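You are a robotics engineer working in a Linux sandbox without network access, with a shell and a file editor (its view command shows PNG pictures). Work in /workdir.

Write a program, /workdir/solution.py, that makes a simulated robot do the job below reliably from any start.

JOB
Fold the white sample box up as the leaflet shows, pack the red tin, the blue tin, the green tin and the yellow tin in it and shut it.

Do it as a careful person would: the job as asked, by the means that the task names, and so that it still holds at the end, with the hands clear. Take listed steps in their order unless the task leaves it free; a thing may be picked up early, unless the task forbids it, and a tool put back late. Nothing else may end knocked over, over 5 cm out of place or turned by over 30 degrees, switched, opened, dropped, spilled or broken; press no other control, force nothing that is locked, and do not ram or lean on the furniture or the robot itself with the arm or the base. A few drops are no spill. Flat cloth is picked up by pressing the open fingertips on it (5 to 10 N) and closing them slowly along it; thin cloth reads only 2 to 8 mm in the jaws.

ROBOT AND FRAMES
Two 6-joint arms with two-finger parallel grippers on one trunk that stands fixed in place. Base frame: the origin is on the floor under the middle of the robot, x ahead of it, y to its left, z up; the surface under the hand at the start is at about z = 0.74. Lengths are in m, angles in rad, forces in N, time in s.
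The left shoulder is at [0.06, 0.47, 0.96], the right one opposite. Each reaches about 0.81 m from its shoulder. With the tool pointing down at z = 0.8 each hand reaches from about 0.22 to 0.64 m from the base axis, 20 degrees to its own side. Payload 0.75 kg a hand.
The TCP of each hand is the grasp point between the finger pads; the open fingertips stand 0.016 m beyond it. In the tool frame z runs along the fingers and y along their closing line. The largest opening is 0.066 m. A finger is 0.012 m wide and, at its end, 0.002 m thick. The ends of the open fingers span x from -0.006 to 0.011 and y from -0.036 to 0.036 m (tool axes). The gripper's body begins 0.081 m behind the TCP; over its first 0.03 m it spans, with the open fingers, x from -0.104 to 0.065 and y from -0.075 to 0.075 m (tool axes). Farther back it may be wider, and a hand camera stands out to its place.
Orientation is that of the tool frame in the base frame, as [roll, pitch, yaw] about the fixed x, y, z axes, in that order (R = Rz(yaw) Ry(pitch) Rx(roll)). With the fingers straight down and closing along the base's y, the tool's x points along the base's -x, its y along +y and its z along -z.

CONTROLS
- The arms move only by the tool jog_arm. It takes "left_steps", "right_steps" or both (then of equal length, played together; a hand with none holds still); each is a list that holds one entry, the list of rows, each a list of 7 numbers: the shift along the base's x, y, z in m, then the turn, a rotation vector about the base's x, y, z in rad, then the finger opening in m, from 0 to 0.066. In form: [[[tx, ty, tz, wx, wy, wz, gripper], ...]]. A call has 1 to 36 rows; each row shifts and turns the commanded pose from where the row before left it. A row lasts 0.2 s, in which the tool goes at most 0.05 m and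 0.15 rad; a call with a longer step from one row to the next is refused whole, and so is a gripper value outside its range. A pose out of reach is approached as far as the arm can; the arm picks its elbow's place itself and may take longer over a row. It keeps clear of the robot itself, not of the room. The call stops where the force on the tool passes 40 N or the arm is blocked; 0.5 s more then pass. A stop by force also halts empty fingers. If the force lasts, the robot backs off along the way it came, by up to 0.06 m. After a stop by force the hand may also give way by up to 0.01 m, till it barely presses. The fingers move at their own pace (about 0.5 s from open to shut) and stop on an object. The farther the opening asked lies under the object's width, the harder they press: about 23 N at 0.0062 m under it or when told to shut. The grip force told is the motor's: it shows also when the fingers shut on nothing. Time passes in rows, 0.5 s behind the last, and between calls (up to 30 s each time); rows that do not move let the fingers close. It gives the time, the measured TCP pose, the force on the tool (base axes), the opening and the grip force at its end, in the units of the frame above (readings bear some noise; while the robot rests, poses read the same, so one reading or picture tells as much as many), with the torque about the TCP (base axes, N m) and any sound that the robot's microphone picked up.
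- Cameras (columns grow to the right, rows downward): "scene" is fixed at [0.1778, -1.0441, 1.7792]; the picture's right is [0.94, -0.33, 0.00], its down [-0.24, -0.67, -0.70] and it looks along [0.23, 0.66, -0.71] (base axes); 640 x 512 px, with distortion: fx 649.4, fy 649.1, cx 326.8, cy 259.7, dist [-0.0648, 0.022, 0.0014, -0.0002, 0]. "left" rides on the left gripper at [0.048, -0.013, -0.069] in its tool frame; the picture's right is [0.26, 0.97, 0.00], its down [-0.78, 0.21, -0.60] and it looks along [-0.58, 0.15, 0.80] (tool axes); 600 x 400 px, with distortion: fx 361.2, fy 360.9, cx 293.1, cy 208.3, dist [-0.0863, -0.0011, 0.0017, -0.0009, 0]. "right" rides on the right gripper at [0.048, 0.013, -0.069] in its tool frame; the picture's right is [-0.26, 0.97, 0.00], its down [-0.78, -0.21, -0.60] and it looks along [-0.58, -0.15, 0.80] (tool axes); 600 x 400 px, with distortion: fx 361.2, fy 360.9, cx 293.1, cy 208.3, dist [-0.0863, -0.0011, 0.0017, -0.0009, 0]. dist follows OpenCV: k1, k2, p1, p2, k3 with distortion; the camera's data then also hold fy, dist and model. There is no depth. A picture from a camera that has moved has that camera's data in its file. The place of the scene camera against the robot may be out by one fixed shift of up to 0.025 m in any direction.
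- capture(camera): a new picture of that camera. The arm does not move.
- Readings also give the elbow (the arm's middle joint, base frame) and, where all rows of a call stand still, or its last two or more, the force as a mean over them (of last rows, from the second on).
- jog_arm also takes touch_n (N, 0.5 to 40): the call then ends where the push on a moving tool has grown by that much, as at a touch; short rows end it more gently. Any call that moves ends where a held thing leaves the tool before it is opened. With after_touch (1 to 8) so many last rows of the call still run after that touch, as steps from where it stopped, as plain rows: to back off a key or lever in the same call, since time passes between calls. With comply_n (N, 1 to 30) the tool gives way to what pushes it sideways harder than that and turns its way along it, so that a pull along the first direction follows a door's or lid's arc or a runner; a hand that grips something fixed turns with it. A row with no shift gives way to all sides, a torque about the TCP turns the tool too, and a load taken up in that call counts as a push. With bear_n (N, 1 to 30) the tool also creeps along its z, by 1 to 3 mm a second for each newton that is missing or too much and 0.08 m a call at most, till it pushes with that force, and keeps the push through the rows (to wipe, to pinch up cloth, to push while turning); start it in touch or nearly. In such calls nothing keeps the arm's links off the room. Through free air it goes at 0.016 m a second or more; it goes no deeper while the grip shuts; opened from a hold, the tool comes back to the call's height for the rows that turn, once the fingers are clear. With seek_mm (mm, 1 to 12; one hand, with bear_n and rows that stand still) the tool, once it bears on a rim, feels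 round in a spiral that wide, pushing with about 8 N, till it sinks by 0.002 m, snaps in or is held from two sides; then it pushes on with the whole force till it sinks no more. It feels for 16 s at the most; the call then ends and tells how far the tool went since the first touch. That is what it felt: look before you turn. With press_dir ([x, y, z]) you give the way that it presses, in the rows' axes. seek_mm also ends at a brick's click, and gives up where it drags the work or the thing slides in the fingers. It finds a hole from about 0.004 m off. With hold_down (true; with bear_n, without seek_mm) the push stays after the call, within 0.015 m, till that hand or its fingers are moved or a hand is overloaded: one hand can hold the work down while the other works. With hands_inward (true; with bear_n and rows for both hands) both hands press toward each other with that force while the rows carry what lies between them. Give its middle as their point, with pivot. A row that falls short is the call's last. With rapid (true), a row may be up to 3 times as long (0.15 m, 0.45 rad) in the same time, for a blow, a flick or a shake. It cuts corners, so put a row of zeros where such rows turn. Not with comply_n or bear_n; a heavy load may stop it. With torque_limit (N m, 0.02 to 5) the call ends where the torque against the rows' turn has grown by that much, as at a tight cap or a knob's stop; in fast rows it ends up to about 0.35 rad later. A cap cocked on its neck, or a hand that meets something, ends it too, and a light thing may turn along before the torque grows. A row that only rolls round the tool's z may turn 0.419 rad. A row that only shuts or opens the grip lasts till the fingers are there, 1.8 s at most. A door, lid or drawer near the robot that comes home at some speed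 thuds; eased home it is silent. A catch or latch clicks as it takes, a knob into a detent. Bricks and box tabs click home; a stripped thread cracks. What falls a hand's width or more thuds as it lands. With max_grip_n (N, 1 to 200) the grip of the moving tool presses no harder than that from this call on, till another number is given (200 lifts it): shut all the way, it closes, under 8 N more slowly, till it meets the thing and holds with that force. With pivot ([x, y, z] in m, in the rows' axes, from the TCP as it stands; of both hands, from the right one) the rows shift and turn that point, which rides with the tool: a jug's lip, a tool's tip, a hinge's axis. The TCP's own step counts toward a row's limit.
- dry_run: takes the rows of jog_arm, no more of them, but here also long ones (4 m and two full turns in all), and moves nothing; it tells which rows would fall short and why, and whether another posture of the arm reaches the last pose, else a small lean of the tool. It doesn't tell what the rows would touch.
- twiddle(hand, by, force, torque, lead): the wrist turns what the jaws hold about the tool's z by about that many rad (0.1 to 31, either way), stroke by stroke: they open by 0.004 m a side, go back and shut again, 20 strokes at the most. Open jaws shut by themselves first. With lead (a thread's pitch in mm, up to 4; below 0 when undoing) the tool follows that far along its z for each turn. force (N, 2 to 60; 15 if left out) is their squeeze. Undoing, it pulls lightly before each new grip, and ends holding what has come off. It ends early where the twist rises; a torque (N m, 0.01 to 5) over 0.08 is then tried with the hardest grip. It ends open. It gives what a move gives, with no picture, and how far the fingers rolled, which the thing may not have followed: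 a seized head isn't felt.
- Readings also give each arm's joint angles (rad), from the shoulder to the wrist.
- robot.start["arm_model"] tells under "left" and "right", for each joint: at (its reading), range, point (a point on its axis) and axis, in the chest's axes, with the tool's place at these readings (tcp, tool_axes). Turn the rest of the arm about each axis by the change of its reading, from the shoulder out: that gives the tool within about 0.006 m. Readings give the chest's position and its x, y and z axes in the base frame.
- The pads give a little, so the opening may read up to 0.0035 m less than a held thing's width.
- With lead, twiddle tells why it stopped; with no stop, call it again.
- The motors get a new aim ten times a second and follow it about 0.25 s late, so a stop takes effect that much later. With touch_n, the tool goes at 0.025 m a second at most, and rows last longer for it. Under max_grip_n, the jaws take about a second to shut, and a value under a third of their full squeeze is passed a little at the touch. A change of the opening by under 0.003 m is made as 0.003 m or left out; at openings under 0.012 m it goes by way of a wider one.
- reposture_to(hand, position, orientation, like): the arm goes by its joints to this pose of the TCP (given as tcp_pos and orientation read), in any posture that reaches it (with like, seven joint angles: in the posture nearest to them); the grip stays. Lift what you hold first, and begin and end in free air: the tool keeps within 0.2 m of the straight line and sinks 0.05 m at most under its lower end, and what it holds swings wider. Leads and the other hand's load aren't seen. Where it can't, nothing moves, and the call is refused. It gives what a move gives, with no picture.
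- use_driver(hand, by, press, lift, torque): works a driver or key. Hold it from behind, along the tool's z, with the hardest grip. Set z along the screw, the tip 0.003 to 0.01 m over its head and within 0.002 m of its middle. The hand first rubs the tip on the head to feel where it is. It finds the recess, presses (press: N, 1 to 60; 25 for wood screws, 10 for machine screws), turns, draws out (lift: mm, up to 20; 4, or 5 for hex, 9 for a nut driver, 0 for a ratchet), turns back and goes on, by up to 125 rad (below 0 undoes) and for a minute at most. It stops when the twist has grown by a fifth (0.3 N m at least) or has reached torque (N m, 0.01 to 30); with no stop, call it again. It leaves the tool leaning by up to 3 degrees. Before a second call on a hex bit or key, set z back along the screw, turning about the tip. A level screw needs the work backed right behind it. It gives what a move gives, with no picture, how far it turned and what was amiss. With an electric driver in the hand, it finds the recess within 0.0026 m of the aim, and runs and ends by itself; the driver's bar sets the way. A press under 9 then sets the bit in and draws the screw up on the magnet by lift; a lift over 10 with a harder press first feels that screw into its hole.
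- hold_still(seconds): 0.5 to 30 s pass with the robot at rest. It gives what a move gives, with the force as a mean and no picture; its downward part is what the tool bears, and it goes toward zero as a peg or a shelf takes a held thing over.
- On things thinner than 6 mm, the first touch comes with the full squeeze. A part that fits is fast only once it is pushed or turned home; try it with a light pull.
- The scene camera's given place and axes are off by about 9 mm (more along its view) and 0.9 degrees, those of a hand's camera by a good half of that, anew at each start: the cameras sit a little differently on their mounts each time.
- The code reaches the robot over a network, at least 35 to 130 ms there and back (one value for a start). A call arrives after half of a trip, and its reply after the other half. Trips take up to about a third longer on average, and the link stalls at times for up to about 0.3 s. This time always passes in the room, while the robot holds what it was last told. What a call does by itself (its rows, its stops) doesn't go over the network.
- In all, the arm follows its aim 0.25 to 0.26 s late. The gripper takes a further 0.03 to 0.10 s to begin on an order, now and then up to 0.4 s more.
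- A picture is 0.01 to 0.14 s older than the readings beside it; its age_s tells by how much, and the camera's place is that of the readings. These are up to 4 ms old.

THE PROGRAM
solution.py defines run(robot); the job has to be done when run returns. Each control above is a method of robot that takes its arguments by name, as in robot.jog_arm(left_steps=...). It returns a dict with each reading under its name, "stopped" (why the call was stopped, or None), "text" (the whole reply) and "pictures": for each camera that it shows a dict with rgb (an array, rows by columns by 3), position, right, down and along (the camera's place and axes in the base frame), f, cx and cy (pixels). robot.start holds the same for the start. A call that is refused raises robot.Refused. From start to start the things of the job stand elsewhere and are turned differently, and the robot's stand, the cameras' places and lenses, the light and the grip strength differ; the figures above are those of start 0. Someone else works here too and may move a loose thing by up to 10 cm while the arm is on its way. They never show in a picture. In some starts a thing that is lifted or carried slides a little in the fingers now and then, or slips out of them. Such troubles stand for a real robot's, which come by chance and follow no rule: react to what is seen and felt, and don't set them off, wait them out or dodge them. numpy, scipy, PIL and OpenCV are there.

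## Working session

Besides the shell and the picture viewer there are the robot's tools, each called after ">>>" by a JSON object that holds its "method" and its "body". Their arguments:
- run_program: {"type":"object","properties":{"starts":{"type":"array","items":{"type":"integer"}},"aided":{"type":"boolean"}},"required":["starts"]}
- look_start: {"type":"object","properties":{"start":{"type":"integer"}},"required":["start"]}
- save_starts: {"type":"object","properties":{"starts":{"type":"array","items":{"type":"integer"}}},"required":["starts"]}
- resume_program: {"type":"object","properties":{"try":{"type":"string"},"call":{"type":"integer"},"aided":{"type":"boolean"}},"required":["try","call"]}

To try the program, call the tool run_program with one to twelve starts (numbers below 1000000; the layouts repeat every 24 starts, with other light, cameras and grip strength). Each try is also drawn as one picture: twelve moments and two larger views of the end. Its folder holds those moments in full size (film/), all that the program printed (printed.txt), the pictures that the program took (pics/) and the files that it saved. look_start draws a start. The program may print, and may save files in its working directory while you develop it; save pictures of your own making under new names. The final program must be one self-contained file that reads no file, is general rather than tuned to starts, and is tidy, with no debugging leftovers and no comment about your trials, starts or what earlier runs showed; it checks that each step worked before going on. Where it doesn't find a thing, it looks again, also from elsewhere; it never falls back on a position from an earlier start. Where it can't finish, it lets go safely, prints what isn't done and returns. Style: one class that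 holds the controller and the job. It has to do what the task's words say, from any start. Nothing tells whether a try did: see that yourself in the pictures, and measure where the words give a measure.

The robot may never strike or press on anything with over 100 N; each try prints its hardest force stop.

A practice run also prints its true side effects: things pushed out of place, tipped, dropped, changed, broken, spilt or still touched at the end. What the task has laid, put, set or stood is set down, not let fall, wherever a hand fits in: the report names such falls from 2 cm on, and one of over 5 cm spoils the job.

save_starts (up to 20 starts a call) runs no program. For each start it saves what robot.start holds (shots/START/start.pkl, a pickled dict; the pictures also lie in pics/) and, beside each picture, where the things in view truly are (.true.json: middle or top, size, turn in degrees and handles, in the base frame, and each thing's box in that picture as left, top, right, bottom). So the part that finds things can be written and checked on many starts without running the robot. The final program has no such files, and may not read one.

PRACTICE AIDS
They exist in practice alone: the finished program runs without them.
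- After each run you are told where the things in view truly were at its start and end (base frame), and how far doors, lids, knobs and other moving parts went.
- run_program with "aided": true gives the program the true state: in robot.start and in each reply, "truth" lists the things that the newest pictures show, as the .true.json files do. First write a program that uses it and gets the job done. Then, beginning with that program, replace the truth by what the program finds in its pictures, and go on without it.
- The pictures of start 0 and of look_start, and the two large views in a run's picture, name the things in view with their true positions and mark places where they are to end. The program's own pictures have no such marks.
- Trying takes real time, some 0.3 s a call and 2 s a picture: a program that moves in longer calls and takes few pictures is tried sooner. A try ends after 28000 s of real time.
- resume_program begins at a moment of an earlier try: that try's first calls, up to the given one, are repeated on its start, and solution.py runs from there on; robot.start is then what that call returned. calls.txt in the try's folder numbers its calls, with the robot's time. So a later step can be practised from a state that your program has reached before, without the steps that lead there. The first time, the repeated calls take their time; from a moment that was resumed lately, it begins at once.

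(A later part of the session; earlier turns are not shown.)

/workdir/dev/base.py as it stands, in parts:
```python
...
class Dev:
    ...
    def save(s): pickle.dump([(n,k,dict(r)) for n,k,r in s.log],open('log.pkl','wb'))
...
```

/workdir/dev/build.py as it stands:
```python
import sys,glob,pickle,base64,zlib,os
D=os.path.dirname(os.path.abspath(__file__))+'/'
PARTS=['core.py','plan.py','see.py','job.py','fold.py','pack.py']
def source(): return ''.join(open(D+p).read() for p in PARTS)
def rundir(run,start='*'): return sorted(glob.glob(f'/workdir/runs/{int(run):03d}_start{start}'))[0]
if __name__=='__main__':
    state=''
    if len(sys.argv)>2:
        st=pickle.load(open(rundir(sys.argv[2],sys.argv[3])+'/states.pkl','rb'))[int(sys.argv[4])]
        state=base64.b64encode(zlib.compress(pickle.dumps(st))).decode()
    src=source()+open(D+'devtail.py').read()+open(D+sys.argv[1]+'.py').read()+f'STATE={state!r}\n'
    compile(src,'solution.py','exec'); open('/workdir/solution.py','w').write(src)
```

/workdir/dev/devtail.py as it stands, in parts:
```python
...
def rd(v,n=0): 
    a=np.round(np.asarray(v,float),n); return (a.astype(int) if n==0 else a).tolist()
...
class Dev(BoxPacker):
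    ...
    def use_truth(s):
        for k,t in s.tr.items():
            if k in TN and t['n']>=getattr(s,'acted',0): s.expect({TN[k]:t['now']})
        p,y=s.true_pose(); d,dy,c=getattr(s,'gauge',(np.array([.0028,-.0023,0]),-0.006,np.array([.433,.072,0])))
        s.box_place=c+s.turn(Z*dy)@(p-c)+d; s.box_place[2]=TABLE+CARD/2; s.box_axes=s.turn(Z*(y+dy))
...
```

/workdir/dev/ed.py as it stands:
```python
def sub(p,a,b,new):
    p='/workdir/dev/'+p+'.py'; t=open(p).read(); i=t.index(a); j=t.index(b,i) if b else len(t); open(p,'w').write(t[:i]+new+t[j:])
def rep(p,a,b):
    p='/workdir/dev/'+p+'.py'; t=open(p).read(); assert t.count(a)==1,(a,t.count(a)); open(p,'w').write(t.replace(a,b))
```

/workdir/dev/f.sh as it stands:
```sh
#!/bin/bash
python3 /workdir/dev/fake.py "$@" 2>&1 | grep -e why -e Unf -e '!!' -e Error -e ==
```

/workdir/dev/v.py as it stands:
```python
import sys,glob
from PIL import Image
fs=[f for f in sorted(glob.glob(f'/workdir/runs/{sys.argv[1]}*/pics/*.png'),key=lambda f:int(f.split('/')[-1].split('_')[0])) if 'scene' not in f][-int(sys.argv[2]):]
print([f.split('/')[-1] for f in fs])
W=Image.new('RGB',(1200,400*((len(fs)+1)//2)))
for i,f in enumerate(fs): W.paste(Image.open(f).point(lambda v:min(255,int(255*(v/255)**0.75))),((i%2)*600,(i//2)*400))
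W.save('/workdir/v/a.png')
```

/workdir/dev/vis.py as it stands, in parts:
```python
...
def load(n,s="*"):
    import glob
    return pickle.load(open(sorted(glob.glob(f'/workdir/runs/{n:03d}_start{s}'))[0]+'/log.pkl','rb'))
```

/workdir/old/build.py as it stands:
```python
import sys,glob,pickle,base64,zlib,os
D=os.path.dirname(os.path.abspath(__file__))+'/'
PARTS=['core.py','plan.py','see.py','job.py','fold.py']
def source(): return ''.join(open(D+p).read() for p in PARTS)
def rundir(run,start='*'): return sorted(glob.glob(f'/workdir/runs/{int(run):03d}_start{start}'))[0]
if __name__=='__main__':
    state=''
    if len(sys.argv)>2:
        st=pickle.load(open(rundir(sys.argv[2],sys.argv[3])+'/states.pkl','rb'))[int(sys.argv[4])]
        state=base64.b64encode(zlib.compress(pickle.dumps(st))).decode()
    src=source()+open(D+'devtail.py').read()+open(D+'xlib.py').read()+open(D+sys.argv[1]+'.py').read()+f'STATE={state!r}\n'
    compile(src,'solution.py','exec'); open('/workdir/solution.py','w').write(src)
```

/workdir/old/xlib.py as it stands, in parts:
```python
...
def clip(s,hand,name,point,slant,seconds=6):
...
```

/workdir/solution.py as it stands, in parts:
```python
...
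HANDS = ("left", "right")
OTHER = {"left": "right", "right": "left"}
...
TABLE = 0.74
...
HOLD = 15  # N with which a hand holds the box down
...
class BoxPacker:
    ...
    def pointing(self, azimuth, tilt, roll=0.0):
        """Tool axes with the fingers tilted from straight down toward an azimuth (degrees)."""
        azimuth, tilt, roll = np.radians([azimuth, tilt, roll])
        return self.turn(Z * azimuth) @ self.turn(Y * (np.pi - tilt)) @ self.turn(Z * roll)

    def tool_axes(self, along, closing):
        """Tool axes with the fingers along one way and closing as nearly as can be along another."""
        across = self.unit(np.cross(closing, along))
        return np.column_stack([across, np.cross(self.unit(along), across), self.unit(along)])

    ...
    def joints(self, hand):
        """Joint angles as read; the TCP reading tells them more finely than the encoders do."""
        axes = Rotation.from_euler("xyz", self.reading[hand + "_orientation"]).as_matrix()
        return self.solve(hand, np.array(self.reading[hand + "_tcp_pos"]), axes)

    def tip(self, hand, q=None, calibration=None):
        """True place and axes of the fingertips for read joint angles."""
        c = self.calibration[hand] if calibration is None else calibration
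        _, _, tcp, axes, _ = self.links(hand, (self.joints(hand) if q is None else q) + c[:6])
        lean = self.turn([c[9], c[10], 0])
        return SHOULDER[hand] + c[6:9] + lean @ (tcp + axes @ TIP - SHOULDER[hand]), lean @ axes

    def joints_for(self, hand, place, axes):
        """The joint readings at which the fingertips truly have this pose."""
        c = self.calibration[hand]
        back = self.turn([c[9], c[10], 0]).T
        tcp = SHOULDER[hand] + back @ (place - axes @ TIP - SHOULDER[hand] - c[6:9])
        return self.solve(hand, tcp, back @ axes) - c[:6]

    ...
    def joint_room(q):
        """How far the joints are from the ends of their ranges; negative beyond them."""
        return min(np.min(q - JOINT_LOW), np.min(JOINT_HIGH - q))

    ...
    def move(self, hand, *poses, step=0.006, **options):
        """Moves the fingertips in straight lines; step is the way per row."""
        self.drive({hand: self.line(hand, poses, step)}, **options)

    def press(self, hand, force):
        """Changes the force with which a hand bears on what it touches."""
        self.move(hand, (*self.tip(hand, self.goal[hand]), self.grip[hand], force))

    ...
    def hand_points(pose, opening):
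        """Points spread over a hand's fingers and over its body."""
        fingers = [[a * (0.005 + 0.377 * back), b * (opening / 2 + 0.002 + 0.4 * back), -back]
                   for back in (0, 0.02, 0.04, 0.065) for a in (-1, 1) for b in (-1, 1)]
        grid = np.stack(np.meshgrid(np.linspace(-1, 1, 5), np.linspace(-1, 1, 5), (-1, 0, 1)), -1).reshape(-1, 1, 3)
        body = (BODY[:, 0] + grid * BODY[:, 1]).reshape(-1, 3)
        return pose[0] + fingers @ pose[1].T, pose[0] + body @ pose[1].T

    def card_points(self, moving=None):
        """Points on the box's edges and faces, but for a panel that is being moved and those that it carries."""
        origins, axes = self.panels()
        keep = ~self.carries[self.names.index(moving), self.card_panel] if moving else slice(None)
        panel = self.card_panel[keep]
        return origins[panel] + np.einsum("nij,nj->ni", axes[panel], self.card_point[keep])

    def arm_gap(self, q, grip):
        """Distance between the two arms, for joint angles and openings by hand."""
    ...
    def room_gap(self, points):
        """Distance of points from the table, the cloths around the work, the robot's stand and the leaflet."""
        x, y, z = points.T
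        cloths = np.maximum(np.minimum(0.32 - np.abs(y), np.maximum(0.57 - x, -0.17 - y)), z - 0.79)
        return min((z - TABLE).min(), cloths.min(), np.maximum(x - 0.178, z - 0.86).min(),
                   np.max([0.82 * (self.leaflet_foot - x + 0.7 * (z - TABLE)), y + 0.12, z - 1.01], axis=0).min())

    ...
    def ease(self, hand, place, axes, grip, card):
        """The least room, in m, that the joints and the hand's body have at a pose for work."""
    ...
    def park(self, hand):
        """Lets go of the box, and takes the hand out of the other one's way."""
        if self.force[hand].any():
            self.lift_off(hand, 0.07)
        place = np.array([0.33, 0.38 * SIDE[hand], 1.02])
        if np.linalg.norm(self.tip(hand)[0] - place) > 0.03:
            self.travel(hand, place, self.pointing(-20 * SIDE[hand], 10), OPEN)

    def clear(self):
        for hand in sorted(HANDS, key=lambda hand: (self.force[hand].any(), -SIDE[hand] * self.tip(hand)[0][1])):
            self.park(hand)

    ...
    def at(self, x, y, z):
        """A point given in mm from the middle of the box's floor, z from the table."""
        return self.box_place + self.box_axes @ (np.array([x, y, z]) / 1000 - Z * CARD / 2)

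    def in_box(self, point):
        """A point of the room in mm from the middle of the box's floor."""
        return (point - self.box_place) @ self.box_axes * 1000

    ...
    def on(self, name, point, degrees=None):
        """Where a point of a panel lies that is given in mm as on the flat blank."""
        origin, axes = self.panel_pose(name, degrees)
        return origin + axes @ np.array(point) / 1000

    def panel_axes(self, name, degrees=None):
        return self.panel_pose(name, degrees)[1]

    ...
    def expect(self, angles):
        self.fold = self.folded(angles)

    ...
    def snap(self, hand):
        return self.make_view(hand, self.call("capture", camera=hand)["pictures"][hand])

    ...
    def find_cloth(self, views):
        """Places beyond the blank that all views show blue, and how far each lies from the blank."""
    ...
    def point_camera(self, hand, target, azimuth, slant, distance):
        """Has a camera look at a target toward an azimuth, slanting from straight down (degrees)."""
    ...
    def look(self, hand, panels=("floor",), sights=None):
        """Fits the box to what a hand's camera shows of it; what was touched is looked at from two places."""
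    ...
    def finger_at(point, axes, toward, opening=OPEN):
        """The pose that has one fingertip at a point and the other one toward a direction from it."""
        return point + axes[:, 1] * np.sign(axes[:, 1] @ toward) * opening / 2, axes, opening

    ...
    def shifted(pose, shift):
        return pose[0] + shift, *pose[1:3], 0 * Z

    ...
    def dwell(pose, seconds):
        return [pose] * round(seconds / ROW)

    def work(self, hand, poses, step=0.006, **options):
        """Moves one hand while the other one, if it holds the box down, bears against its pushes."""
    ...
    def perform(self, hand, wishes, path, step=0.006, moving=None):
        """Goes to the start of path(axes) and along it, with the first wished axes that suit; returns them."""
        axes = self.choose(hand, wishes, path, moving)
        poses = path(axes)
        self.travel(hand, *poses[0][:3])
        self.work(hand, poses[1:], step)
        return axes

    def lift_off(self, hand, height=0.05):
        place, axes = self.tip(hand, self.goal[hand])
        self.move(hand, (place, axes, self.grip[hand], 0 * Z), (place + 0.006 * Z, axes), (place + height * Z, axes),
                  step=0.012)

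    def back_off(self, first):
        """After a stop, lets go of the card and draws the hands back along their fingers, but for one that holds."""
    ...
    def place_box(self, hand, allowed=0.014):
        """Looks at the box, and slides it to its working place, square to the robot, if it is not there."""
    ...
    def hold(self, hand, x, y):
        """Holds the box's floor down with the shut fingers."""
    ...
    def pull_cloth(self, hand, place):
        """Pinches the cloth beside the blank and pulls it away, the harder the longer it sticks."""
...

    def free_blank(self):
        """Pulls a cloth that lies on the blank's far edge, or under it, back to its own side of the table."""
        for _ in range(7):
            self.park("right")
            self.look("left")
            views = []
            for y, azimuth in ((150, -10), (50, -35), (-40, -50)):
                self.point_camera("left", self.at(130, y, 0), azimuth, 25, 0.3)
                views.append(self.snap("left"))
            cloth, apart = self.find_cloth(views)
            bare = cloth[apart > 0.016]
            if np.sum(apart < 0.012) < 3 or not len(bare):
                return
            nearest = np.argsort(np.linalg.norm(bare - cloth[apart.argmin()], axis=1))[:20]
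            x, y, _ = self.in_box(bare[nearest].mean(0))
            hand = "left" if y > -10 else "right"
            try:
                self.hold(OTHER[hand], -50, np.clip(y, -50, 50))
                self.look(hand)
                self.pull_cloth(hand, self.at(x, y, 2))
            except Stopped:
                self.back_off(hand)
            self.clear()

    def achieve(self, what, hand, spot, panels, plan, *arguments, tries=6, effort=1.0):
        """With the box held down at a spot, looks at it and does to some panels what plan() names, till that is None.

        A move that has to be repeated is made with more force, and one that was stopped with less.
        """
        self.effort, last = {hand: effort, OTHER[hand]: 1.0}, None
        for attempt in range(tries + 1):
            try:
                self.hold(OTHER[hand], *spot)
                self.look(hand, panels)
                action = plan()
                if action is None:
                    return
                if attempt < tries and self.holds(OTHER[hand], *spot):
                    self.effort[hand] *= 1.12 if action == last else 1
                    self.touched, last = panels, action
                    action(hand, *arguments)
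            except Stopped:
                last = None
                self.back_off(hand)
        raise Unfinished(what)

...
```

```bash
cd /workdir; ls runs | tail -16; for r in 083 090 091 092; do echo "--- $r"; cat runs/${r}_start26/printed.txt | cut -c1-220 | head -30; done; ls runs/092_start26 runs/092_start26/pics runs/092_start26/film; ls runs/090_start26
```

```text
079_start117
079_start118
079_start119
080_start26
081_start26
082_start26
083_start26
084_start26
085_start26
086_start26
087_start26
088_start26
089_start26
090_start26
091_start26
092_start26
--- 083
67 held r[-30.4, 30.2, 3.8] e[1.8, 1.9, 1.2] box [414, -8, 741] y-3 t0 inner=1 wL?=1 beR=1 sR=4
== held @67 t=191
69 under l[115.7, 105.5, 9.2] e[1.7, 5.3, -4.4] box [414, -8, 741] y-3 t0 inner?=1 wL?=1 beR=6 sR=4
59
71 (45, 2) l[112.4, 85.7, 32.8] e[-0.7, -0.9, -0.1] box [414, -8, 741] y-3 t0 inner?=1 wL?=1 beR=47 sR=5
80
73 (95, 3) l[111.0, 60.4, 43.7] e[-2.2, -3.0, 1.0] box [414, -8, 741] y-3 t0 inner=1 wL?=1 beR=97 sR=4
122
75 (145, 4) l[116.0, 46.1, 28.0] e[2.9, 5.1, -3.2] box [413, -14, 742] y-10 t0 inner?=1 wL?=1 beR=88 sR=7
202
== bent @76 t=207
77 left l[114.4, 78.1, 89.4] e[1.3, 2.0, -0.9] box [413, -14, 741] y-10 t0 inner?=1 wL?=1 beR=9 sR=5
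== let @77 t=211
79 snap -10 20
81 snap -60 65
81  box [413, -14, 741] y-10 t0 inner?=1 wL?=1 beR=9 sR=5
284
 0@0 1@31
81  box [413, -14, 741] y-10 t0 inner?=1 wL?=1 beR=9 sR=5
== end @81 t=220
--- 090
ease -7 [-0.85, 0.99, 0.92, 0.44, 1.04, -1.02]
75 gripped l[105.3, 70.8, 41.8] e[0.1, -3.2, 5.9] box [414, -8, 741] y-3 t0 inner?=1 wL?=1 beR=98 sR=3
0.0018 156
== gripped @76 t=208
  why (joints, room, card, arm): [131, 6, 41, 116, 0, 111, -1, 16, -13] at [0, 3, 3, 3, 3, 3, 3, 3, 0]
  why (joints, room, card, arm): [131, 6, 42, 111, -1, 48, -22, -16, -14] at [0, 3, 3, 3, 3, 0, 3, 3, 0]
Traceback (most recent call last): 2044, in run 2079, in exp 1106, in perform 1994, in choose 426, in choose
<run_path>.Hemmed: the right hand has no room for its work

 0@0 1@31
77  box [415, -8, 742] y-3 t0 inner=1 wL?=1 beR=95 sR=3
== end @77 t=210
--- 091
Traceback (most recent call last): 2044, in run 2070, in exp 463, in travel 454, in route
<run_path>.Hemmed: no free way for the right hand

 0@0 1@31
77  box [415, -8, 742] y-3 t0 inner=1 wL?=1 beR=95 sR=3
== end @77 t=210
--- 092
80 pressed l[106.7, 72.6, 43.7] e[1.5, -1.4, 7.8] r[175.0, 26.9, 3.0] e[1.0, -1.1, -3.1] box [415, -8, 742] y-3 t1 inner?=1 wL?=1 beR=95 sR=2
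== pressed @81 t=221
82 pull 3 l[97.4, 71.0, 42.4] e[-1.4, -3.1, 3.6] r[175.3, 27.1, 3.1] e[1.4, -0.9, -3.0] box [405, -9, 742] y-3 t0 inner?=1 wL?=1 beR=95 sR=2
0.0018 [16.4, -19.3, -2.4] 198
84 pull 6 l[84.3, 68.9, 41.8] e[-5.1, -5.2, 3.0] r[175.7, 27.0, 2.9] e[1.7, -1.0, -3.2] box [392, -10, 742] y-3 t0 inner?=1 wL?=1 beR=96 sR=2
0.0018 [16.8, -18.3, -2.6] 243
86 pull 9 l[71.8, 67.5, 42.5] e[-4.4, -6.6, 3.6] r[176.5, 27.5, 3.0] e[2.5, -0.5, -3.1] box [380, -12, 742] y-3 t0 inner?=1 wL?=1 beR=96 sR=3
0.0018 [16.5, -14.6, -3.7] 284
88 pull 12 l[51.8, 64.0, 42.8] e[-12.0, -10.1, 3.9] r[180.4, 24.6, 3.2] e[6.4, -3.4, -2.9] box [361, -12, 742] y-4 t0 inner?=1 wL?=1 beR=97 sR=6
0.0018 [15.2, -15.9, -0.1] 323
 0@0 1@31
89  box [361, -12, 742] y-4 t0 inner?=1 wL?=1 beR=97 sR=6
== end @89 t=227
runs/092_start26:
calls.txt
film
film.png
log.pkl
notes.txt
pics
printed.txt
solution.py
states.pkl

runs/092_start26/film:
00_204s.png
01_204s.png
02_204s.png
03_218s.png
04_218s.png
05_218s.png
06_218s.png
07_218s.png
08_218s.png
09_228s.png
10_228s.png
11_228s.png

runs/092_start26/pics:
108_left.json
108_left.png
110_left.json
110_left.png
112_left.json
112_left.png
114_left.json
114_left.png
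116_left.json
116_left.png
calls.txt
film
film.png
log.pkl
notes.txt
pics
printed.txt
solution.py
states.pkl
```

```bash
cd /workdir; grep -n "gripped" -B22 runs/090_start26/solution.py | sed -n 1,60p; sed -n '/^def exp/,$p' runs/090_start26/solution.py | cut -c1-250 | head -40; python3 dev/v.py 92 4; cat runs/081_start26/notes.txt | tail -32 | cut -c1-200
```

```text
2051-        except Hemmed: print('hemmed',az,sl)
2052-def hold_at(s,hand,x,y):
2053-    place=s.at(x,y,4)
2054-    s.perform(hand, s.around(-80 * SIDE[hand], 45), lambda axes: [(place + height * Z, axes, 0) for height in (0.06, 0.008, 0.002, 0)], 0.01)
2055-    s.press(hand, -HOLD * Z)
2056-def pinch(s,hand,place,az=-15,tilt=25):
2057-    def path(axes):
2058-        pinch = [(place, axes, opening, -5 * Z) for opening in np.linspace(OPEN, 0, 8)]
2059-        return [s.shifted(pinch[0], 0.06 * Z), s.shifted(pinch[0], 0.008 * Z), *s.dwell(pinch[0], 0.6), *pinch, *s.dwell(pinch[-1], 1), s.shifted(pinch[-1], 0.003 * Z)]
2060-    return s.perform(hand, s.around(az, tilt, (20, 15)), path, 0.008)
2061-
2062-def shirt(s):
2063-    t=s.tr.get('blue work t-shirt'); print('shirt',t['n'],t['centre'],rd(np.linalg.norm(np.array(t['centre'][:2])-[.716,-.020])*1000))
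2064-
2065-def exp(s):
2066-    global LIMIT; LIMIT=2400
2067-    name,hand="back ear right","left"; bx,by,_=s.box_axes.T; inward=-by
2068-    a0=s.tip(hand,s.goal[hand])[1]; s.expect({name:97})
2069-    def tool(angle): 
2070-        up=s.panel_axes(name,angle)[:,1]
2071-        return s.tool_axes(0.45*bx-up,s.face(name,angle)*np.sign(a0[:,1]@s.face(name,97)))
2072-    def outer(axes,opening,y=113,angle=97): return (*s.finger_at(s.on(name,(105,y,-1.5),angle),axes,inward,opening),2*s.face(name,angle))
2073:    def gripped(angle,shift=0,force=0): return (s.on(name,(105,113,0),angle)+shift*bx,tool(angle),0,force*bx)
2074:    print('ease',rd(s.ease(hand,*gripped(97)[:3],s.card_points(name))*1000),rd(s.joints_for(hand,*gripped(97)[:2]),2))
2075:    s.work(hand,[outer(a0,0.036),outer(tool(97),0.026),outer(tool(97),0.012),*s.dwell(gripped(97),1)],0.008)
2076:    s.tell('gripped','left'); print(s.reading['left_grip_width'],round(time.time()-T0)); s.snap('left'); s.mark('gripped')
2077-    s.lift_off("right",0.04)
2078-    place=s.at(158,52,0); place[2]=TABLE+0.005
2079-    s.perform("right",s.around(60,50,(30,10)),lambda axes:[(place+h*Z,axes,0) for h in (0.05,0.01,0.002,0)],0.01)
2080-    s.press("right",-HOLD*Z); s.tell('pressed','left','right'); s.snap('left'); s.mark('pressed')
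2081-    for shift,force in((-.008,-3),(-.016,-6),(-.024,-9),(-.032,-12),(-.04,-12)):
2082:        now=(s.tip(hand)[0]-gripped(97)[0])@bx
2083:        s.work(hand,s.dwell(gripped(97,max(shift,now-0.01),force),0.6))
def exp(s):
    global LIMIT; LIMIT=2400
    name,hand="back ear right","left"; bx,by,_=s.box_axes.T; inward=-by
    a0=s.tip(hand,s.goal[hand])[1]; s.expect({name:97})
    def tool(angle): 
        up=s.panel_axes(name,angle)[:,1]
        return s.tool_axes(0.45*bx-up,s.face(name,angle)*np.sign(a0[:,1]@s.face(name,97)))
    def outer(axes,opening,y=113,angle=97): return (*s.finger_at(s.on(name,(105,y,-1.5),angle),axes,inward,opening),2*s.face(name,angle))
    def gripped(angle,shift=0,force=0): return (s.on(name,(105,113,0),angle)+shift*bx,tool(angle),0,force*bx)
    print('ease',rd(s.ease(hand,*gripped(97)[:3],s.card_points(name))*1000),rd(s.joints_for(hand,*gripped(97)[:2]),2))
    s.work(hand,[outer(a0,0.036),outer(tool(97),0.026),outer(tool(97),0.012),*s.dwell(gripped(97),1)],0.008)
    s.tell('gripped','left'); print(s.reading['left_grip_width'],round(time.time()-T0)); s.snap('left'); s.mark('gripped')
    s.lift_off("right",0.04)
    place=s.at(158,52,0); place[2]=TABLE+0.005
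    s.perform("right",s.around(60,50,(30,10)),lambda axes:[(place+h*Z,axes,0) for h in (0.05,0.01,0.002,0)],0.01)
    s.press("right",-HOLD*Z); s.tell('pressed','left','right'); s.snap('left'); s.mark('pressed')
    for shift,force in((-.008,-3),(-.016,-6),(-.024,-9),(-.032,-12),(-.04,-12)):
        now=(s.tip(hand)[0]-gripped(97)[0])@bx
        s.work(hand,s.dwell(gripped(97,max(shift,now-0.01),force),0.6))
        s.tell(f'pull {force}','left','right'); print(s.reading['left_grip_width'],s.reading['left_wrist_force'],round(time.time()-T0)); s.snap('left')
STATE='eJztXHl8E1Ue731RoBTkKCwGZAFXoSCC7EL7IsiOUspKkaIClmkybZKmSc1BDwGL5RAYQGlUUJSC+kFk5ZLlWMEXDkG5BFoXChTLcrXAchUQ5do3895MJmknTehqkM38wS+Zee/N7/t+9++RFoa8E6kN4K8Jtq5soMGWNJgNsphs3LeYXI3WwijMdHaOnlGkG/P4uyEGOpux1fGQDVMxBouJsY2xdaXA4Yk/H+m47xQFC9OTD1x
[]
31: STEP 1 lay_out 71 8
32: r[-70, -202, 188] e[0, 3, -1] g66 F15 box [471, -59, 745] y-4 t2 beR?=-1 <travel
33: r[-71, -205, 189] e[0, 0, 0] g66 F15 box [471, -59, 745] y-4 t2 beR?=-1 <travel
34: snap right touched ()
34: tins [('red', [-14, -1]), ('blue', [-13, -2]), ('green', [-15, -3]), ('yellow', [-18, -3])]
35: r[-101, -328, 277] e[1, 0, -3] g66 F12 box [471, -59, 745] y-4 t2 beR?=-1 <travel
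36: l[100, 65, 76] e[-1, -1, 2] g66 F17 box [471, -59, 745] y-4 t2 beR=-1 <travel
37: l[100, 65, 76] e[0, -1, 2] g66 F18 box [471, -59, 745] y-4 t2 beR=-1 <travel
38: snap left touched ()
39: l[122, 119, 54] e[0, 0, 0] g66 F5 box [471, -59, 745] y-4 t2 beR=-1 <travel
40: snap left touched ()
41: l[67, 145, 43] e[0, 1, 0] g66 F5 box [471, -59, 745] y-4 t2 beR=-1 <travel
42: snap left touched ()
43: l[0, 108, 174] e[0, 1, -2] g66 F18 box [471, -59, 745] y-4 t2 beR=-1 <travel
44: l[0, 108, 175] e[0, 1, -1] g66 F16 box [471, -59, 745] y-4 t2 beR=-1 <travel
45: snap left touched ()
45: refit 1   299/300 d[-1, -1] -0.1 
46: l[-162, 429, 279] e[0, 0, -1] g66 F12 box [471, -59, 745] y-4 t2 beR?=-1 <travel
47: r[-3, -22, 61] e[-3, -2, -1] g0 F10 box [471, -59, 745] y-4 t2 beR=-1 <travel
48: l[-1, 260, 61] e[-1, 0, -1] g0 F5 box [471, -59, 745] y-4 t2 beR?=-1 <travel
49: l[-91, 312, 3] e[0, 2, -59] g0 F14 r[-68, 30, 2] e[0, -1, -60] g0 F16 box [408, -7, 742] y-2 t0 inner=1 wL=1 beR?=-1 sR=4 <slide_blank
50: l[-91, 309, 61] e[-1, -1, -1] g0 F9 r[-69, 32, 61] e[-1, 1, -1] g0 F8 box [411, -9, 743] y-3 t1 inner=1 wL=1 back=-1 beR?=-1 sR=2 <slide_blank
51: r[-61, -374, 278] e[1, 1, -2] g66 F13 box [411, -9, 743] y-3 t1 inner?=1 wL=1 back=-1 beR=1 sR=2 <travel
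52: l[-1, 115, 172] e[-1, 0, 0] g66 F21 box [411, -9, 743] y-3 t1 inner?=1 wL=1 back=-1 beR=1 sR=2 <travel
53: snap left touched ()
53: refit 1   307/320 d[1, -1] -0.1 sR=-2/2
54: l[100, 68, 75] e[0, 0, 1] g66 F5 box [411, -9, 743] y-3 t1 inner?=1 wL?=1 back=-1 beR=1 sR=2 <travel
55: snap left touched ()
56: l[120, 121, 54] e[0, 0, 1] g66 F7 box [411, -9, 743] y-3 t1 inner?=1 wL=1 back=-1 beR=1 sR=2 <travel
57: snap left touched ()
58: l[70, 146, 44] e[1, 1, 1] g66 F6 box [411, -9, 743] y-3 t1 inner?=1 wL=1 back=-1 beR=1 sR=2 <travel
59: snap left touched ()Traceback (most recent call last):
    fh = fp.fileno()
         ^^^^^^^^^
AttributeError: '_idat' object has no attribute 'fileno'

During handling of the above exception, another exception occurred:

Traceback (most recent call last):
  File "/workdir/dev/v.py", line 7, in <module>
    W.save('/workdir/v/a.png')
    ~~~~~~^^^^^^^^^^^^^^^^^^^^
ValueError: cannot write empty image
```

View /workdir/runs/092_start26/film/11_228s.png

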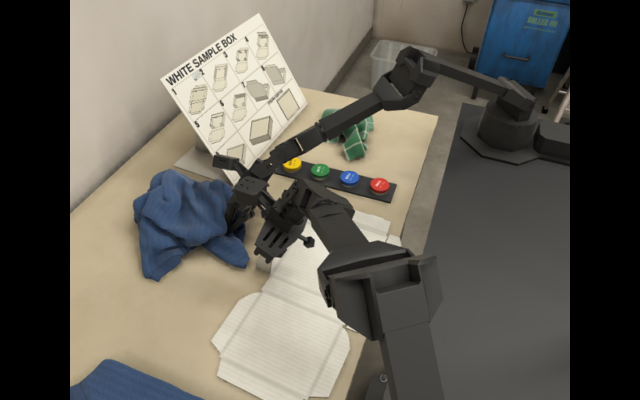

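```bash
cd /workdir; grep -H "cloth" runs/*/notes.txt | grep ": cloth" | awk -F'[/:]' '{k=$2; if(!(k in s)){s[k]=1; n=k; sub(/.*start/,"",n); print n%24, k, $5}}' | sort -n | awk '$5>0' | cut -c1-90; python3 - <<'E'
from PIL import Image
import glob
f=sorted(glob.glob('/workdir/runs/092_start26/pics/*left.png'))
g=sorted(glob.glob('/workdir/runs/083_start26/pics/*left.png')); print(g)
ims=[Image.open(x) for x in (g[0],g[1],f[0],f[-1])]
W=Image.new('RGB',(1200,800))
for i,m in enumerate(ims): W.paste(m,(600*(i%2),400*(i//2)))
W.save('/workdir/v/a.png')
E
```

```text
2 048_start2  cloth 2704 47 -13 [514, 78, 743]
2 050_start2  cloth 2870 65 -15 [514, 54, 743]
2 051_start2  cloth 2835 83 -14 [518, 50, 743]
11 050_start11  cloth 2703 11 -4 [526, 66, 743]
11 051_start11  cloth 2620 4 3 [530, 62, 743]
11 058_start59  cloth 2616 5 0 [534, 66, 743]
15 050_start15  cloth 2936 11 -1 [526, 38, 743]
15 054_start39  cloth 2722 12 -4 [526, 38, 743]
20 051_start20  cloth 2779 11 -2 [530, 78, 743]
20 058_start68  cloth 2690 16 -6 [526, 74, 743]
22 050_start22  cloth 2658 7 -3 [526, 62, 743]
22 058_start70  cloth 2856 17 -5 [522, 62, 743]
22 072_start94  cloth 2735 19 -5 [522, 62, 743]
22 077_start94  cloth 2734 11 -3 [522, 66, 743]
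['/workdir/runs/083_start26/pics/079_left.png', '/workdir/runs/083_start26/pics/088_left.png', '/workdir/runs/083_start26/pics/092_left.png', '/workdir/runs/083_start26/pics/094_left.png', '/workdir/runs/083_start26/pics/096_left.png', '/workdir/runs/083_start26/pics/099_left.png', '/workdir/runs/083_start26/pics/102_left.png', '/workdir/runs/083_start26/pics/105_left.png']
```

View /workdir/v/a.png

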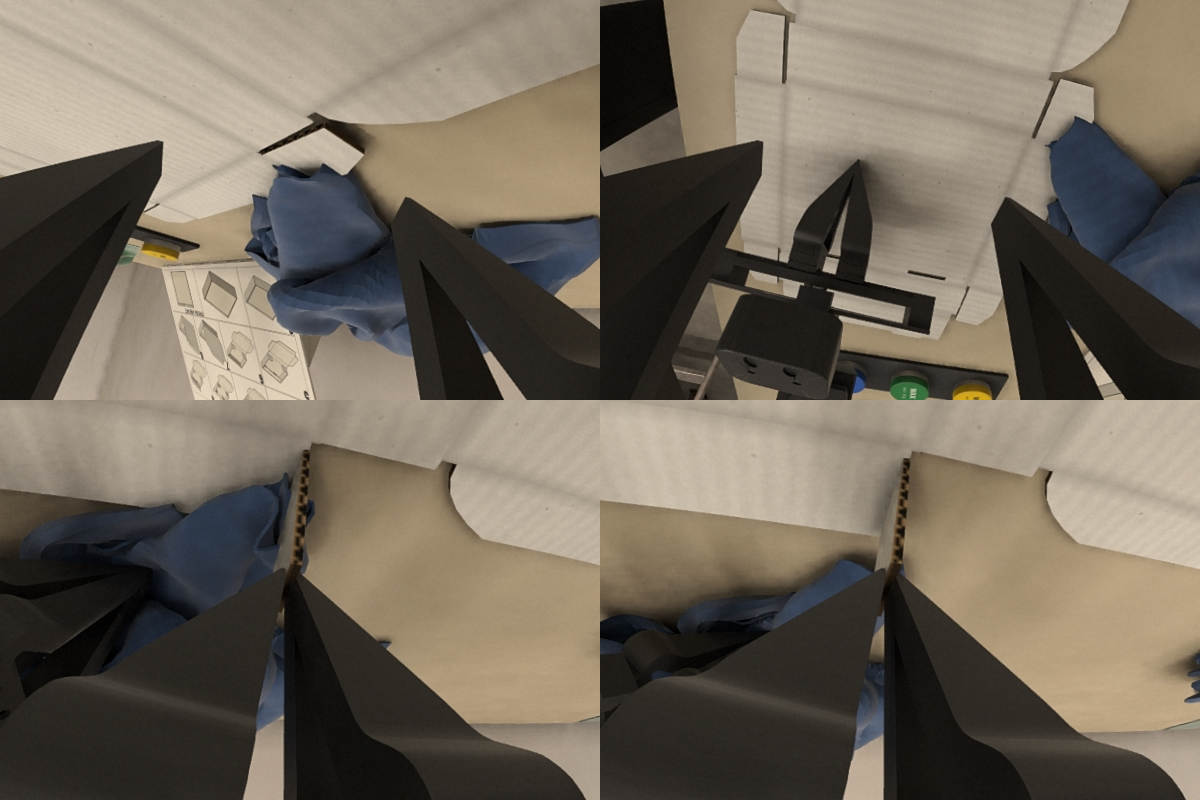

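```bash
cd /workdir; sed -n 66,104p dev/see.py; sed -n '/def refit/,/def find_blank/p' dev/see.py; cat dev/v.py; python3 - <<'E'
import pickle,glob
for r in ('092_start26','077_start94'):
    L=pickle.load(open(f'/workdir/runs/{r}/log.pkl','rb'))
    for h in('left','right'):
        w=[round(v[2][h+'_grip_width']*1000,1) for k,v in L.items() if h+'_steps' in v[1] and v[1][h+'_steps'][0][-1][6]==0 and v[1][h+'_steps'][0][0][6]==0]
        print(r,h,w[:30])
E
```

```text
        normals = self.unit(np.c_[along[:, 1], -along[:, 0]])
        return (points[..., :2] @ normals.T - (corners * normals).sum(1)).max(-1)

    def at(self, x, y, z):
        """A point given in mm from the middle of the box's floor, z from the table."""
        return self.box_place + self.box_axes @ (np.array([x, y, z]) / 1000 - Z * CARD / 2)

    def in_box(self, point):
        """A point of the room in mm from the middle of the box's floor."""
        return (point - self.box_place) @ self.box_axes * 1000

    def folded(self, angles):
        """The creases' angles with those of some panels, given by name in degrees, replaced."""
        fold = self.fold.copy()
        for name, degrees in angles.items():
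            fold[self.names.index(name)] = np.radians(degrees)
        return fold

    def panel_pose(self, name, degrees):
        """Origin and axes of a panel with its own crease, or with those named, folded by so many degrees."""
        angles = degrees if isinstance(degrees, dict) else {} if degrees is None else {name: degrees}
        return [part[self.names.index(name)] for part in self.panels(self.folded(angles))]

    def on(self, name, point, degrees=None):
        """Where a point of a panel lies that is given in mm as on the flat blank."""
        origin, axes = self.panel_pose(name, degrees)
        return origin + axes @ np.array(point) / 1000

    def panel_axes(self, name, degrees=None):
        return self.panel_pose(name, degrees)[1]

    def face(self, name, degrees=None):
        """The way that a panel's inside faces."""
        return self.panel_axes(name, degrees)[:, 2]

    def angle(self, name):
        return np.degrees(self.fold[self.names.index(name)])

    def expect(self, angles):
    def refit(self, views, touched, far, trust):
        """Fits the box to some views: its place, near or far from where it was, and the creases that were touched."""
        firm = ~self.carried(touched)[self.edge_panel]
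        self.box_place, self.box_axes = np.r_[self.box_place[:2], TABLE + CARD / 2], self.turn(Z * self.box_yaw())
        for view in views:
            view["pose"] = self.camera(view["hand"], view["q"])
        if far:
            self.expect(dict.fromkeys(touched, 0))
            self.search(views, firm, {"x": (-120, 120, 8), "y": (-120, 120, 8), "floor": (-45, 45, 3)}, 11)
        self.search(views, firm, {"x": (-15, 15, 3), "y": (-15, 15, 3), "floor": (-6, 6, 1.2)})
        self.fit_box(views, "card", (6, 4, 3), 0.01, 0.0005, 0.01, 0.001, firm)
        for ranges in CREASE_SEARCHES:
            if set(ranges) & set(touched):
                later = [name for name in touched if self.names.index(name) > self.names.index([*ranges][-1])]
                self.search(views, ~self.carried(later)[self.edge_panel], ranges, trust=trust)
        bend = np.where([name in touched for name in self.names], 0.25, 0.05)
        return self.fit_box(views, "card", (6, 4, 3, 2, 2), 0.005, 0.0005, bend, 0.001)

    def recognise(self, views):
        """Fits the box to some views, ever more freely, and keeps the best fit; returns whether that is a good one."""
        best = before = (0, self.box_place, self.box_axes, self.fold)
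        for view in views:
            view["evidence"] = self.edge_evidence(view)
        searches = [(self.touched, False, trust) for trust in (50, 5) if self.touched]
        for touched, far, trust in [((), False, 5), *searches, (self.touched, True, 5)]:
            if far and best[0]:
                break
            _, self.box_place, self.box_axes, self.fold = before
            for handicap in (20, 35):
                showing, agreeing = self.refit(views, touched, far, trust)
                merit = agreeing.sum() - 0.7 * showing.sum() - handicap
                if merit > best[0]:
                    best = merit, self.box_place, self.box_axes, self.fold
                amiss = tuple(itertools.compress(self.names, agreeing + 8 < 0.5 * showing))
                if "floor" in amiss or set(amiss) <= set(self.touched):
                    break
                touched, far = touched + amiss, False
        _, self.box_place, self.box_axes, self.fold = best
        return best[0] > 0

    def find_blank(self, view, yaws):
import sys,glob
from PIL import Image
fs=[f for f in sorted(glob.glob(f'/workdir/runs/{sys.argv[1]}*/pics/*.png'),key=lambda f:int(f.split('/')[-1].split('_')[0])) if 'scene' not in f][-int(sys.argv[2]):]
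print([f.split('/')[-1] for f in fs])
W=Image.new('RGB',(1200,400*((len(fs)+1)//2)))
for i,f in enumerate(fs): W.paste(Image.open(f).point(lambda v:min(255,int(255*(v/255)**0.75))),((i%2)*600,(i//2)*400))
W.save('/workdir/v/a.png')
092_start26 left [1.8, 1.8, 1.8, 1.8]
092_start26 right [0.0, 0.0, 0.0, 0.0, 0.0, 0.0, 0.0]
077_start94 left [0.0, 0.0, 0.0, 4.5, 4.5, 4.5, 4.5, 4.5, 0.0, 0.0, 0.0, 0.0, 0.0, 0.0, 0.0, 0.0, 0.0, 0.0, 0.0, 0.0, 0.0, 0.0, 0.0, 0.0, 0.0, 0.0, 0.0, 0.0, 0.0, 0.0]
077_start94 right [0.0, 0.0, 0.0, 0.0, 0.0, 0.0, 0.0, 0.0, 0.0, 0.0, 0.0, 0.0, 0.0, 0.0, 0.0, 0.0, 0.0, 0.0, 0.0, 0.0, 0.0, 0.0, 0.0, 0.0, 21.1, 8.6, 9.3, 9.3]
```

```bash
cd /workdir; python3 - <<'E'
import sys; sys.path.insert(0,'dev')
from ed import *
sub('fold','    def free_blank(self):','    def achieve(','''    def grip_ear(self, name):
        """Gets a left fingertip under a flat back ear, lifts it upright and grips it; returns whether it has it."""
        across, along, _ = self.box_axes.T

        def under(axes, y, push):
            return *self.finger_at(self.at(114, y, 1), axes, -along, 0.036), -push * Z

        def behind(axes, angle, push, point=(113, 108), opening=0.036):
            return (*self.finger_at(self.on(name, (*point, -1.5), angle), axes, -along, opening),
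                    push * self.face(name, angle))

        def path(axes):
            _, up, face = self.panel_axes(name, 97).T
            upright, first = self.tool_axes(0.45 * across - up, face * (axes[:, 1] @ face)), under(axes, 131, 0)
            return [self.shifted(first, 0.04 * Z), self.shifted(first, 0.006 * Z),
                    *self.dwell(under(axes, 131, 3), 0.6), *self.dwell(under(axes, 114, 2), 0.6),
                    *(behind(axes, *stage) for stage in ((20, 1), (45, 2), (70, 2), (95, 3))),
                    *(behind(tool, 97, 2, (105, 113), opening)
                      for tool, opening in ((axes, 0.036), (upright, 0.026), (upright, 0.012))),
                    *self.dwell((self.on(name, (105, 113, 0), 97), upright, 0, 0 * Z), 1.2)]

        self.touched = (name,)
        self.perform("left", [self.box_axes @ self.pointing(-90, 40, 90)], path)
        self.expect({name: 97})
        return self.reading["left_grip_width"] > 0.0008

    def draw_blank(self, pin):
        """Draws the blank, which the left hand grips, from a cloth that the right one pins and then pushes back."""
        across, along, _ = self.box_axes.T
        back = 0.8 * across - 0.6 * along

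        def path(axes):
            return [(pin + 0.05 * Z - 0.03 * across - 0.06 * along, axes, 0),
                    (pin + 0.025 * Z - 0.01 * along, axes, 0), (pin, axes, 0)]

        self.lift_off("right", 0.02)
        place, axes = self.tip("right", self.goal["right"])
        self.move("right", (place + 0.04 * Z - 0.08 * along, axes), step=0.015)
        wishes = [self.box_axes @ self.pointing(*way) for way in itertools.product((60, 70, 50), (45, 40), (60, 75, 45))]
        axes = self.perform("right", wishes, path, 0.01)
        self.press("right", -HOLD * Z)
        place, held = self.tip("left", self.goal["left"])
        end = place + 0.003 * Z - 0.065 * across
        self.work("left", [(place, held, 0, -4 * across), *self.dwell((end, held, 0, -4 * across), 0.6),
                           (end, held, 0, 0 * Z)], 0.004)
        self.box_place = self.box_place - 0.065 * across
        self.move("right", (pin, axes, 0, 3 * back - 8 * Z), (pin + 0.055 * back, axes), (pin + 0.055 * back, axes, 0, 0 * Z))
        self.lift_off("right", 0.07)

    def unhook_cloth(self, cloth):
        """Frees the blank from a cloth that is caught on its far back ear, and brings it back to its place."""
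        name = "back ear right"
        pin = cloth[np.argsort(np.linalg.norm(cloth - self.at(174, 28, 3), axis=1))[:20]].mean(0) + 0.002 * Z
        self.hold("right", 40, -25)
        self.look("left")
        if self.grip_ear(name):
            self.draw_blank(pin)
        self.move("left", *self.dwell((*self.tip("left", self.goal["left"]), 0.03, 0 * Z), 0.8))
        self.lift_off("left")
        self.expect({name: 30})
        self.place_box("left", 0.009)

    def free_blank(self):
        """Gets a cloth that lies on the blank's far edge, or under it, back to its own side of the table."""
        for attempt in range(7):
            self.park("right")
            self.look("left")
            views = []
            for y, azimuth in ((150, -10), (50, -35), (-40, -50)):
                self.point_camera("left", self.at(130, y, 0), azimuth, 25, 0.3)
                views.append(self.snap("left"))
            cloth, apart = self.find_cloth(views)
            bare = cloth[apart > 0.016]
            if np.sum(apart < 0.012) < 3 or not len(bare):
                return
            nearest = np.argsort(np.linalg.norm(bare - cloth[apart.argmin()], axis=1))[:20]
            x, y, _ = self.in_box(bare[nearest].mean(0))
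            hand = "left" if y > -10 else "right"
            try:
                if y > 20 and np.sum(apart < 0.004) > (28 if attempt < 3 else 10):
                    self.unhook_cloth(bare)
                else:
                    self.hold(OTHER[hand], -50, np.clip(y, -50, 50))
                    self.look(hand)
                    self.pull_cloth(hand, self.at(x, y, 2))
            except Stopped:
                self.back_off(hand)
            self.clear()

''')
E
cat > dev/xm.py <<'E'

def exp(s):
    s.use_truth() if 0 else None
    cloth=np.array([s.at(x,y,3) for x in range(150,200,4) for y in range(0,60,4)])
    import types
    ch=s.choose
    def choose(hand,wishes,path,*a):
        A=ch(hand,wishes,path,*a); print('== choose',hand,[i for i,w in enumerate(wishes) if np.allclose(np.abs(w),np.abs(A))],rd([1000*s.ease(hand,*p[:3],s.card_points()) for p in path(A)])); return A
    s.choose=choose
    mv=s.drive
    def drive(tracks,*a,**k):
        for i in range(max(map(len,tracks.values()))):
            q=dict(s.goal); g=dict(s.grip)
            for h,t in tracks.items(): q[h],g[h]=t[min(i,len(t)-1)][:2]
            m=[s.arm_gap(q,g)]+[f(h) for h in HANDS for f in(lambda h:s.room_gap(s.hand_points(s.tip(h,q[h]),0)[1]),lambda h:s.joint_room(q[h]))]
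            M=m if i==0 else np.minimum(M,m)
        print('== drive',[f.name for f in traceback.extract_stack()][-5:-1],list(tracks),i+1,rd(np.array(M)*1000))
        return mv(tracks,*a,**k)
    s.drive=drive
    s.unhook_cloth(cloth)
E
python3 dev/build.py xm 81 26 59; dev/f.sh 7 | head -50; cp old/tidy2.py solution.py
```

```text
== drive ['unhook_cloth', 'hold', 'park', 'travel'] ['left'] 15 [368, 70, 250, 240, 906]
== choose right [0] [103]
== drive ['look', 'look', 'point_camera', 'travel'] ['right'] 10 [283, 240, 899, 151, 687]
== choose right [0] [28, 20, 20, 20]
== drive ['unhook_cloth', 'hold', 'perform', 'travel'] ['right'] 11 [281, 240, 899, 78, 186]
== drive ['hold', 'perform', 'work', 'work'] ['right'] 8 [318, 240, 899, 33, 131]
== drive ['unhook_cloth', 'hold', 'press', 'move'] ['right'] 3 [337, 240, 899, 33, 131]
== choose left [0] [78]
== drive ['look', 'look', 'point_camera', 'travel'] ['left'] 14 [105, 84, 523, 33, 131]
  why (joints, room, card, arm): [121, 13, 39, 114, 33, -9, 18, 35, -7] at [13, 13, 13, 2, 5, 10, 2, 5, 13]
  why (joints, room, card, arm): [122, 12, 36, 115, 35, 111, 18, 35, -8] at [13, 13, 13, 2, 5, 15, 2, 5, 13]
==  0@0 1@31 67 20
    A=ch(hand,wishes,path,*a); print('== choose',hand,[i for i,w in enumerate(wishes) if np.allclose(np.abs(w),np.abs(A))],rd([1000*s.ease(hand,*p[:3],s.card_points()) for p in path(A)])); return A
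```

```bash
cd /workdir; sed -i 's/self.hold("right", 40, -25)/self.hold("right", 40, -58)/' dev/fold.py; python3 dev/build.py xm 81 26 59; dev/f.sh 7 | cut -c1-200| tail -n +5 | head -50; cp old/tidy2.py solution.py
```

```text
== drive ['unhook_cloth', 'hold', 'perform', 'travel'] ['right'] 11 [284, 240, 899, 80, 193]
== drive ['hold', 'perform', 'work', 'work'] ['right'] 8 [348, 240, 899, 33, 147]
== drive ['unhook_cloth', 'hold', 'press', 'move'] ['right'] 3 [367, 240, 899, 33, 147]
== choose left [0] [85]
== drive ['look', 'look', 'point_camera', 'travel'] ['left'] 11 [93, 163, 567, 33, 147]
== choose left [0] [26, 24, 18, 18, 18, 18, 18, 18, 27, 28, 29, 30, 38, 13, 19, 23, 23, 23, 23, 23, 23]
== drive ['unhook_cloth', 'grip_ear', 'perform', 'travel'] ['left'] 10 [87, 26, 360, 33, 147]
== drive ['grip_ear', 'perform', 'work', 'work'] ['left', 'right'] 45 [13, 18, 212, 33, 147]
== drive ['unhook_cloth', 'draw_blank', 'lift_off', 'move'] ['right'] 6 [23, 81, 253, 33, 147]
== drive ['exp', 'unhook_cloth', 'draw_blank', 'move'] ['right'] 6 [45, 81, 253, 59, 170]
== choose right [3] [17, 10, 5]
== drive ['unhook_cloth', 'draw_blank', 'perform', 'travel'] ['right'] 21 [28, 81, 253, 39, 114]
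== drive ['draw_blank', 'perform', 'work', 'work'] ['right'] 10 [10, 81, 253, 5, 77]
== drive ['unhook_cloth', 'draw_blank', 'press', 'move'] ['right'] 3 [15, 81, 253, 5, 77]
== drive ['unhook_cloth', 'draw_blank', 'work', 'work'] ['left', 'right'] 21 [15, 81, 253, 5, 77]
== drive ['exp', 'unhook_cloth', 'draw_blank', 'move'] ['right'] 14 [38, 92, 410, -17, 8]
   !! room right -0.017 76 [283, -5, 5]
== drive ['unhook_cloth', 'draw_blank', 'lift_off', 'move'] ['right'] 8 [68, 92, 410, -17, 8]
== drive ['<module>', 'exp', 'unhook_cloth', 'move'] ['left'] 4 [68, 92, 410, 35, 141]
== drive ['exp', 'unhook_cloth', 'lift_off', 'move'] ['left'] 6 [68, 92, 410, 35, 141]
== drive ['unhook_cloth', 'place_box', 'park', 'travel'] ['right'] 18 [60, 140, 495, 38, 148]
== choose left [0] [111]
== drive ['look', 'look', 'point_camera', 'travel'] ['left'] 18 [223, 113, 511, 240, 906]
== choose left [0] [136]
== drive ['look', 'look', 'point_camera', 'travel'] ['left'] 8 [274, 141, 768, 240, 906]
== drive ['place_box', 'slide_blank', 'park', 'travel'] ['left'] 11 [322, 158, 899, 240, 906]
== choose right [15] [38, 16, 13, 13, 13, 13, 13, 14, 15, 15, 16, 17, 18, 18, 19, 20, 21, 22, 23, 23, 24, 25, 26, 27, 27, 27, 27, 27, 50]
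== drive ['unhook_cloth', 'place_box', 'slide_blank', 'travel'] ['right'] 12 [342, 240, 899, 60, 254]
== choose left [26] [42, 16, 14, 14, 14, 14, 14, 14, 15, 16, 16, 17, 18, 18, 19, 20, 20, 21, 22, 22, 23, 24, 24, 25, 25, 25, 25, 25, 51]
== drive ['unhook_cloth', 'place_box', 'slide_blank', 'travel'] ['left'] 10 [226, 84, 281, 60, 254]
== drive ['exp', 'unhook_cloth', 'place_box', 'slide_blank'] ['right', 'left'] 40 [217, 32, 92, 53, 89]
== drive ['unhook_cloth', 'place_box', 'park', 'travel'] ['right'] 12 [222, 92, 339, 103, 378]
== choose left [0] [93]
== drive ['look', 'look', 'point_camera', 'travel'] ['left'] 11 [259, 110, 393, 240, 906]
==  0@0 1@31 93 95
```

```bash
cd /workdir; cat > dev/xn.py <<'E'

def exp(s):
    s.hold("right",40,-58); s.look("left"); s.grip_ear("back ear right")
    print('== leaflet',s.leaflet_foot,s.box_place)
    bx,by,_=s.box_axes.T; pin=s.at(174,28,5); card=s.card_points()
    def parts(p,A):
        q=s.joints_for("right",p,A); P=s.hand_points((p,A),0)[1]; x,y,z=P.T
        return [150*s.joint_room(q),1000*(z-TABLE).min(),1000*np.maximum(np.minimum(0.32 - np.abs(y), np.maximum(0.57 - x, -0.17 - y)), z - 0.79).min(),
          1000*np.max([0.82 * (s.leaflet_foot - x + 0.7 * (z - TABLE)), y + 0.12, z - 1.01], axis=0).min(),1000*s.arm_gap({'right':q,'left':s.joints('left')},{'right':0,'left':0})]
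    R=[]
    for az,t,r in itertools.product(range(20,91,10),range(25,56,5),range(-180,180,15)):
        A=s.box_axes@s.pointing(az,t,r); a=parts(pin,A)
        if min(a)>0: R.append((round(min(a)),az,t,r,rd(a),rd(parts(pin+0.05*(0.8*bx-0.6*by),A)),rd(parts(pin+0.045*bx,A))))
    for r in sorted(R,reverse=True)[:22]: print('==',r)
E
python3 dev/build.py xn 81 26 59; dev/f.sh 7 | cut -c1-200| head -50; cp old/tidy2.py solution.py
```

```text
== leaflet 0.6137350616455078 [ 0.3977 -0.0102  0.7415]
== (10, 60, 45, 75, [15, 15, 14, 25, 10], [9, 15, -14, -7, 48], [-12, 15, -21, 10, 33])
== (9, 60, 40, -120, [14, 26, 9, 58, 10], [7, 26, -15, 27, 43], [-21, 26, -18, 28, 18])
== (8, 50, 35, 165, [11, 15, 21, 61, 8], [3, 15, -1, 30, 29], [-34, 15, -4, 37, 11])
== (7, 60, 45, 60, [15, 17, 7, 35, 15], [9, 17, -23, 3, 51], [-12, 17, -23, 16, 35])
== (7, 60, 35, 165, [7, 15, 19, 49, 7], [-3, 15, -6, 18, 38], [-34, 15, -17, 34, 13])
== (7, 50, 35, 150, [10, 18, 20, 60, 7], [3, 18, -4, 29, 34], [-34, 18, -18, 37, 14])
== (6, 70, 40, -105, [8, 24, 6, 45, 7], [-4, 24, -21, 14, 36], [-36, 24, -21, 23, 6])
== (5, 60, 40, 60, [12, 27, 5, 41, 15], [3, 27, -16, 9, 50], [-36, 27, -17, 23, 25])
== (4, 70, 40, 90, [4, 26, 10, 13, 10], [-9, 26, -16, -19, 58], [-36, 26, -22, -8, 33])
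== (3, 70, 45, 90, [9, 16, 3, 9, 13], [-2, 16, -15, -24, 61], [-39, 16, -22, -12, 41])
== (3, 70, 45, 75, [9, 15, 3, 27, 25], [-2, 15, -28, -5, 64], [-39, 15, -30, 5, 40])
== (3, 70, 45, 0, [10, 26, 6, 35, 3], [-1, 26, -20, 4, 36], [-39, 26, -24, 19, 28])
== (3, 70, 40, 75, [4, 25, 3, 30, 15], [-10, 25, -20, -2, 56], [-36, 25, -22, 12, 19])
== (3, 70, 40, -180, [7, 3, 9, 37, 6], [-4, 3, -19, 5, 50], [-37, 3, -19, 21, 32])
== (3, 60, 40, -180, [14, 3, 10, 50, 5], [6, 3, 0, 19, 38], [-21, 3, -7, 26, 26])
== (3, 60, 35, 60, [3, 37, 3, 48, 6], [-9, 37, -9, 16, 41], [-33, 37, -11, 29, 1])
== (3, 60, 35, -120, [7, 36, 7, 58, 3], [-3, 36, -9, 26, 33], [-34, 36, -12, 31, 1])
== (3, 60, 35, -180, [8, 16, 16, 51, 3], [-3, 16, -2, 19, 38], [-34, 16, -8, 27, 24])
== (3, 50, 40, -180, [15, 3, 10, 63, 4], [11, 3, 9, 31, 30], [-11, 3, 9, 28, 19])
== (3, 50, 35, 45, [7, 41, 6, 61, 3], [-2, 41, -5, 29, 35], [-33, 41, -7, 35, 0])
== (2, 60, 45, -105, [12, 14, 15, 57, 2], [12, 14, -10, 25, 25], [-8, 14, -17, 31, 3])
== (2, 60, 40, 165, [14, 2, 14, 49, 11], [6, 2, -13, 18, 42], [-22, 2, -16, 28, 34])
==  0@0 1@31 70 33
```

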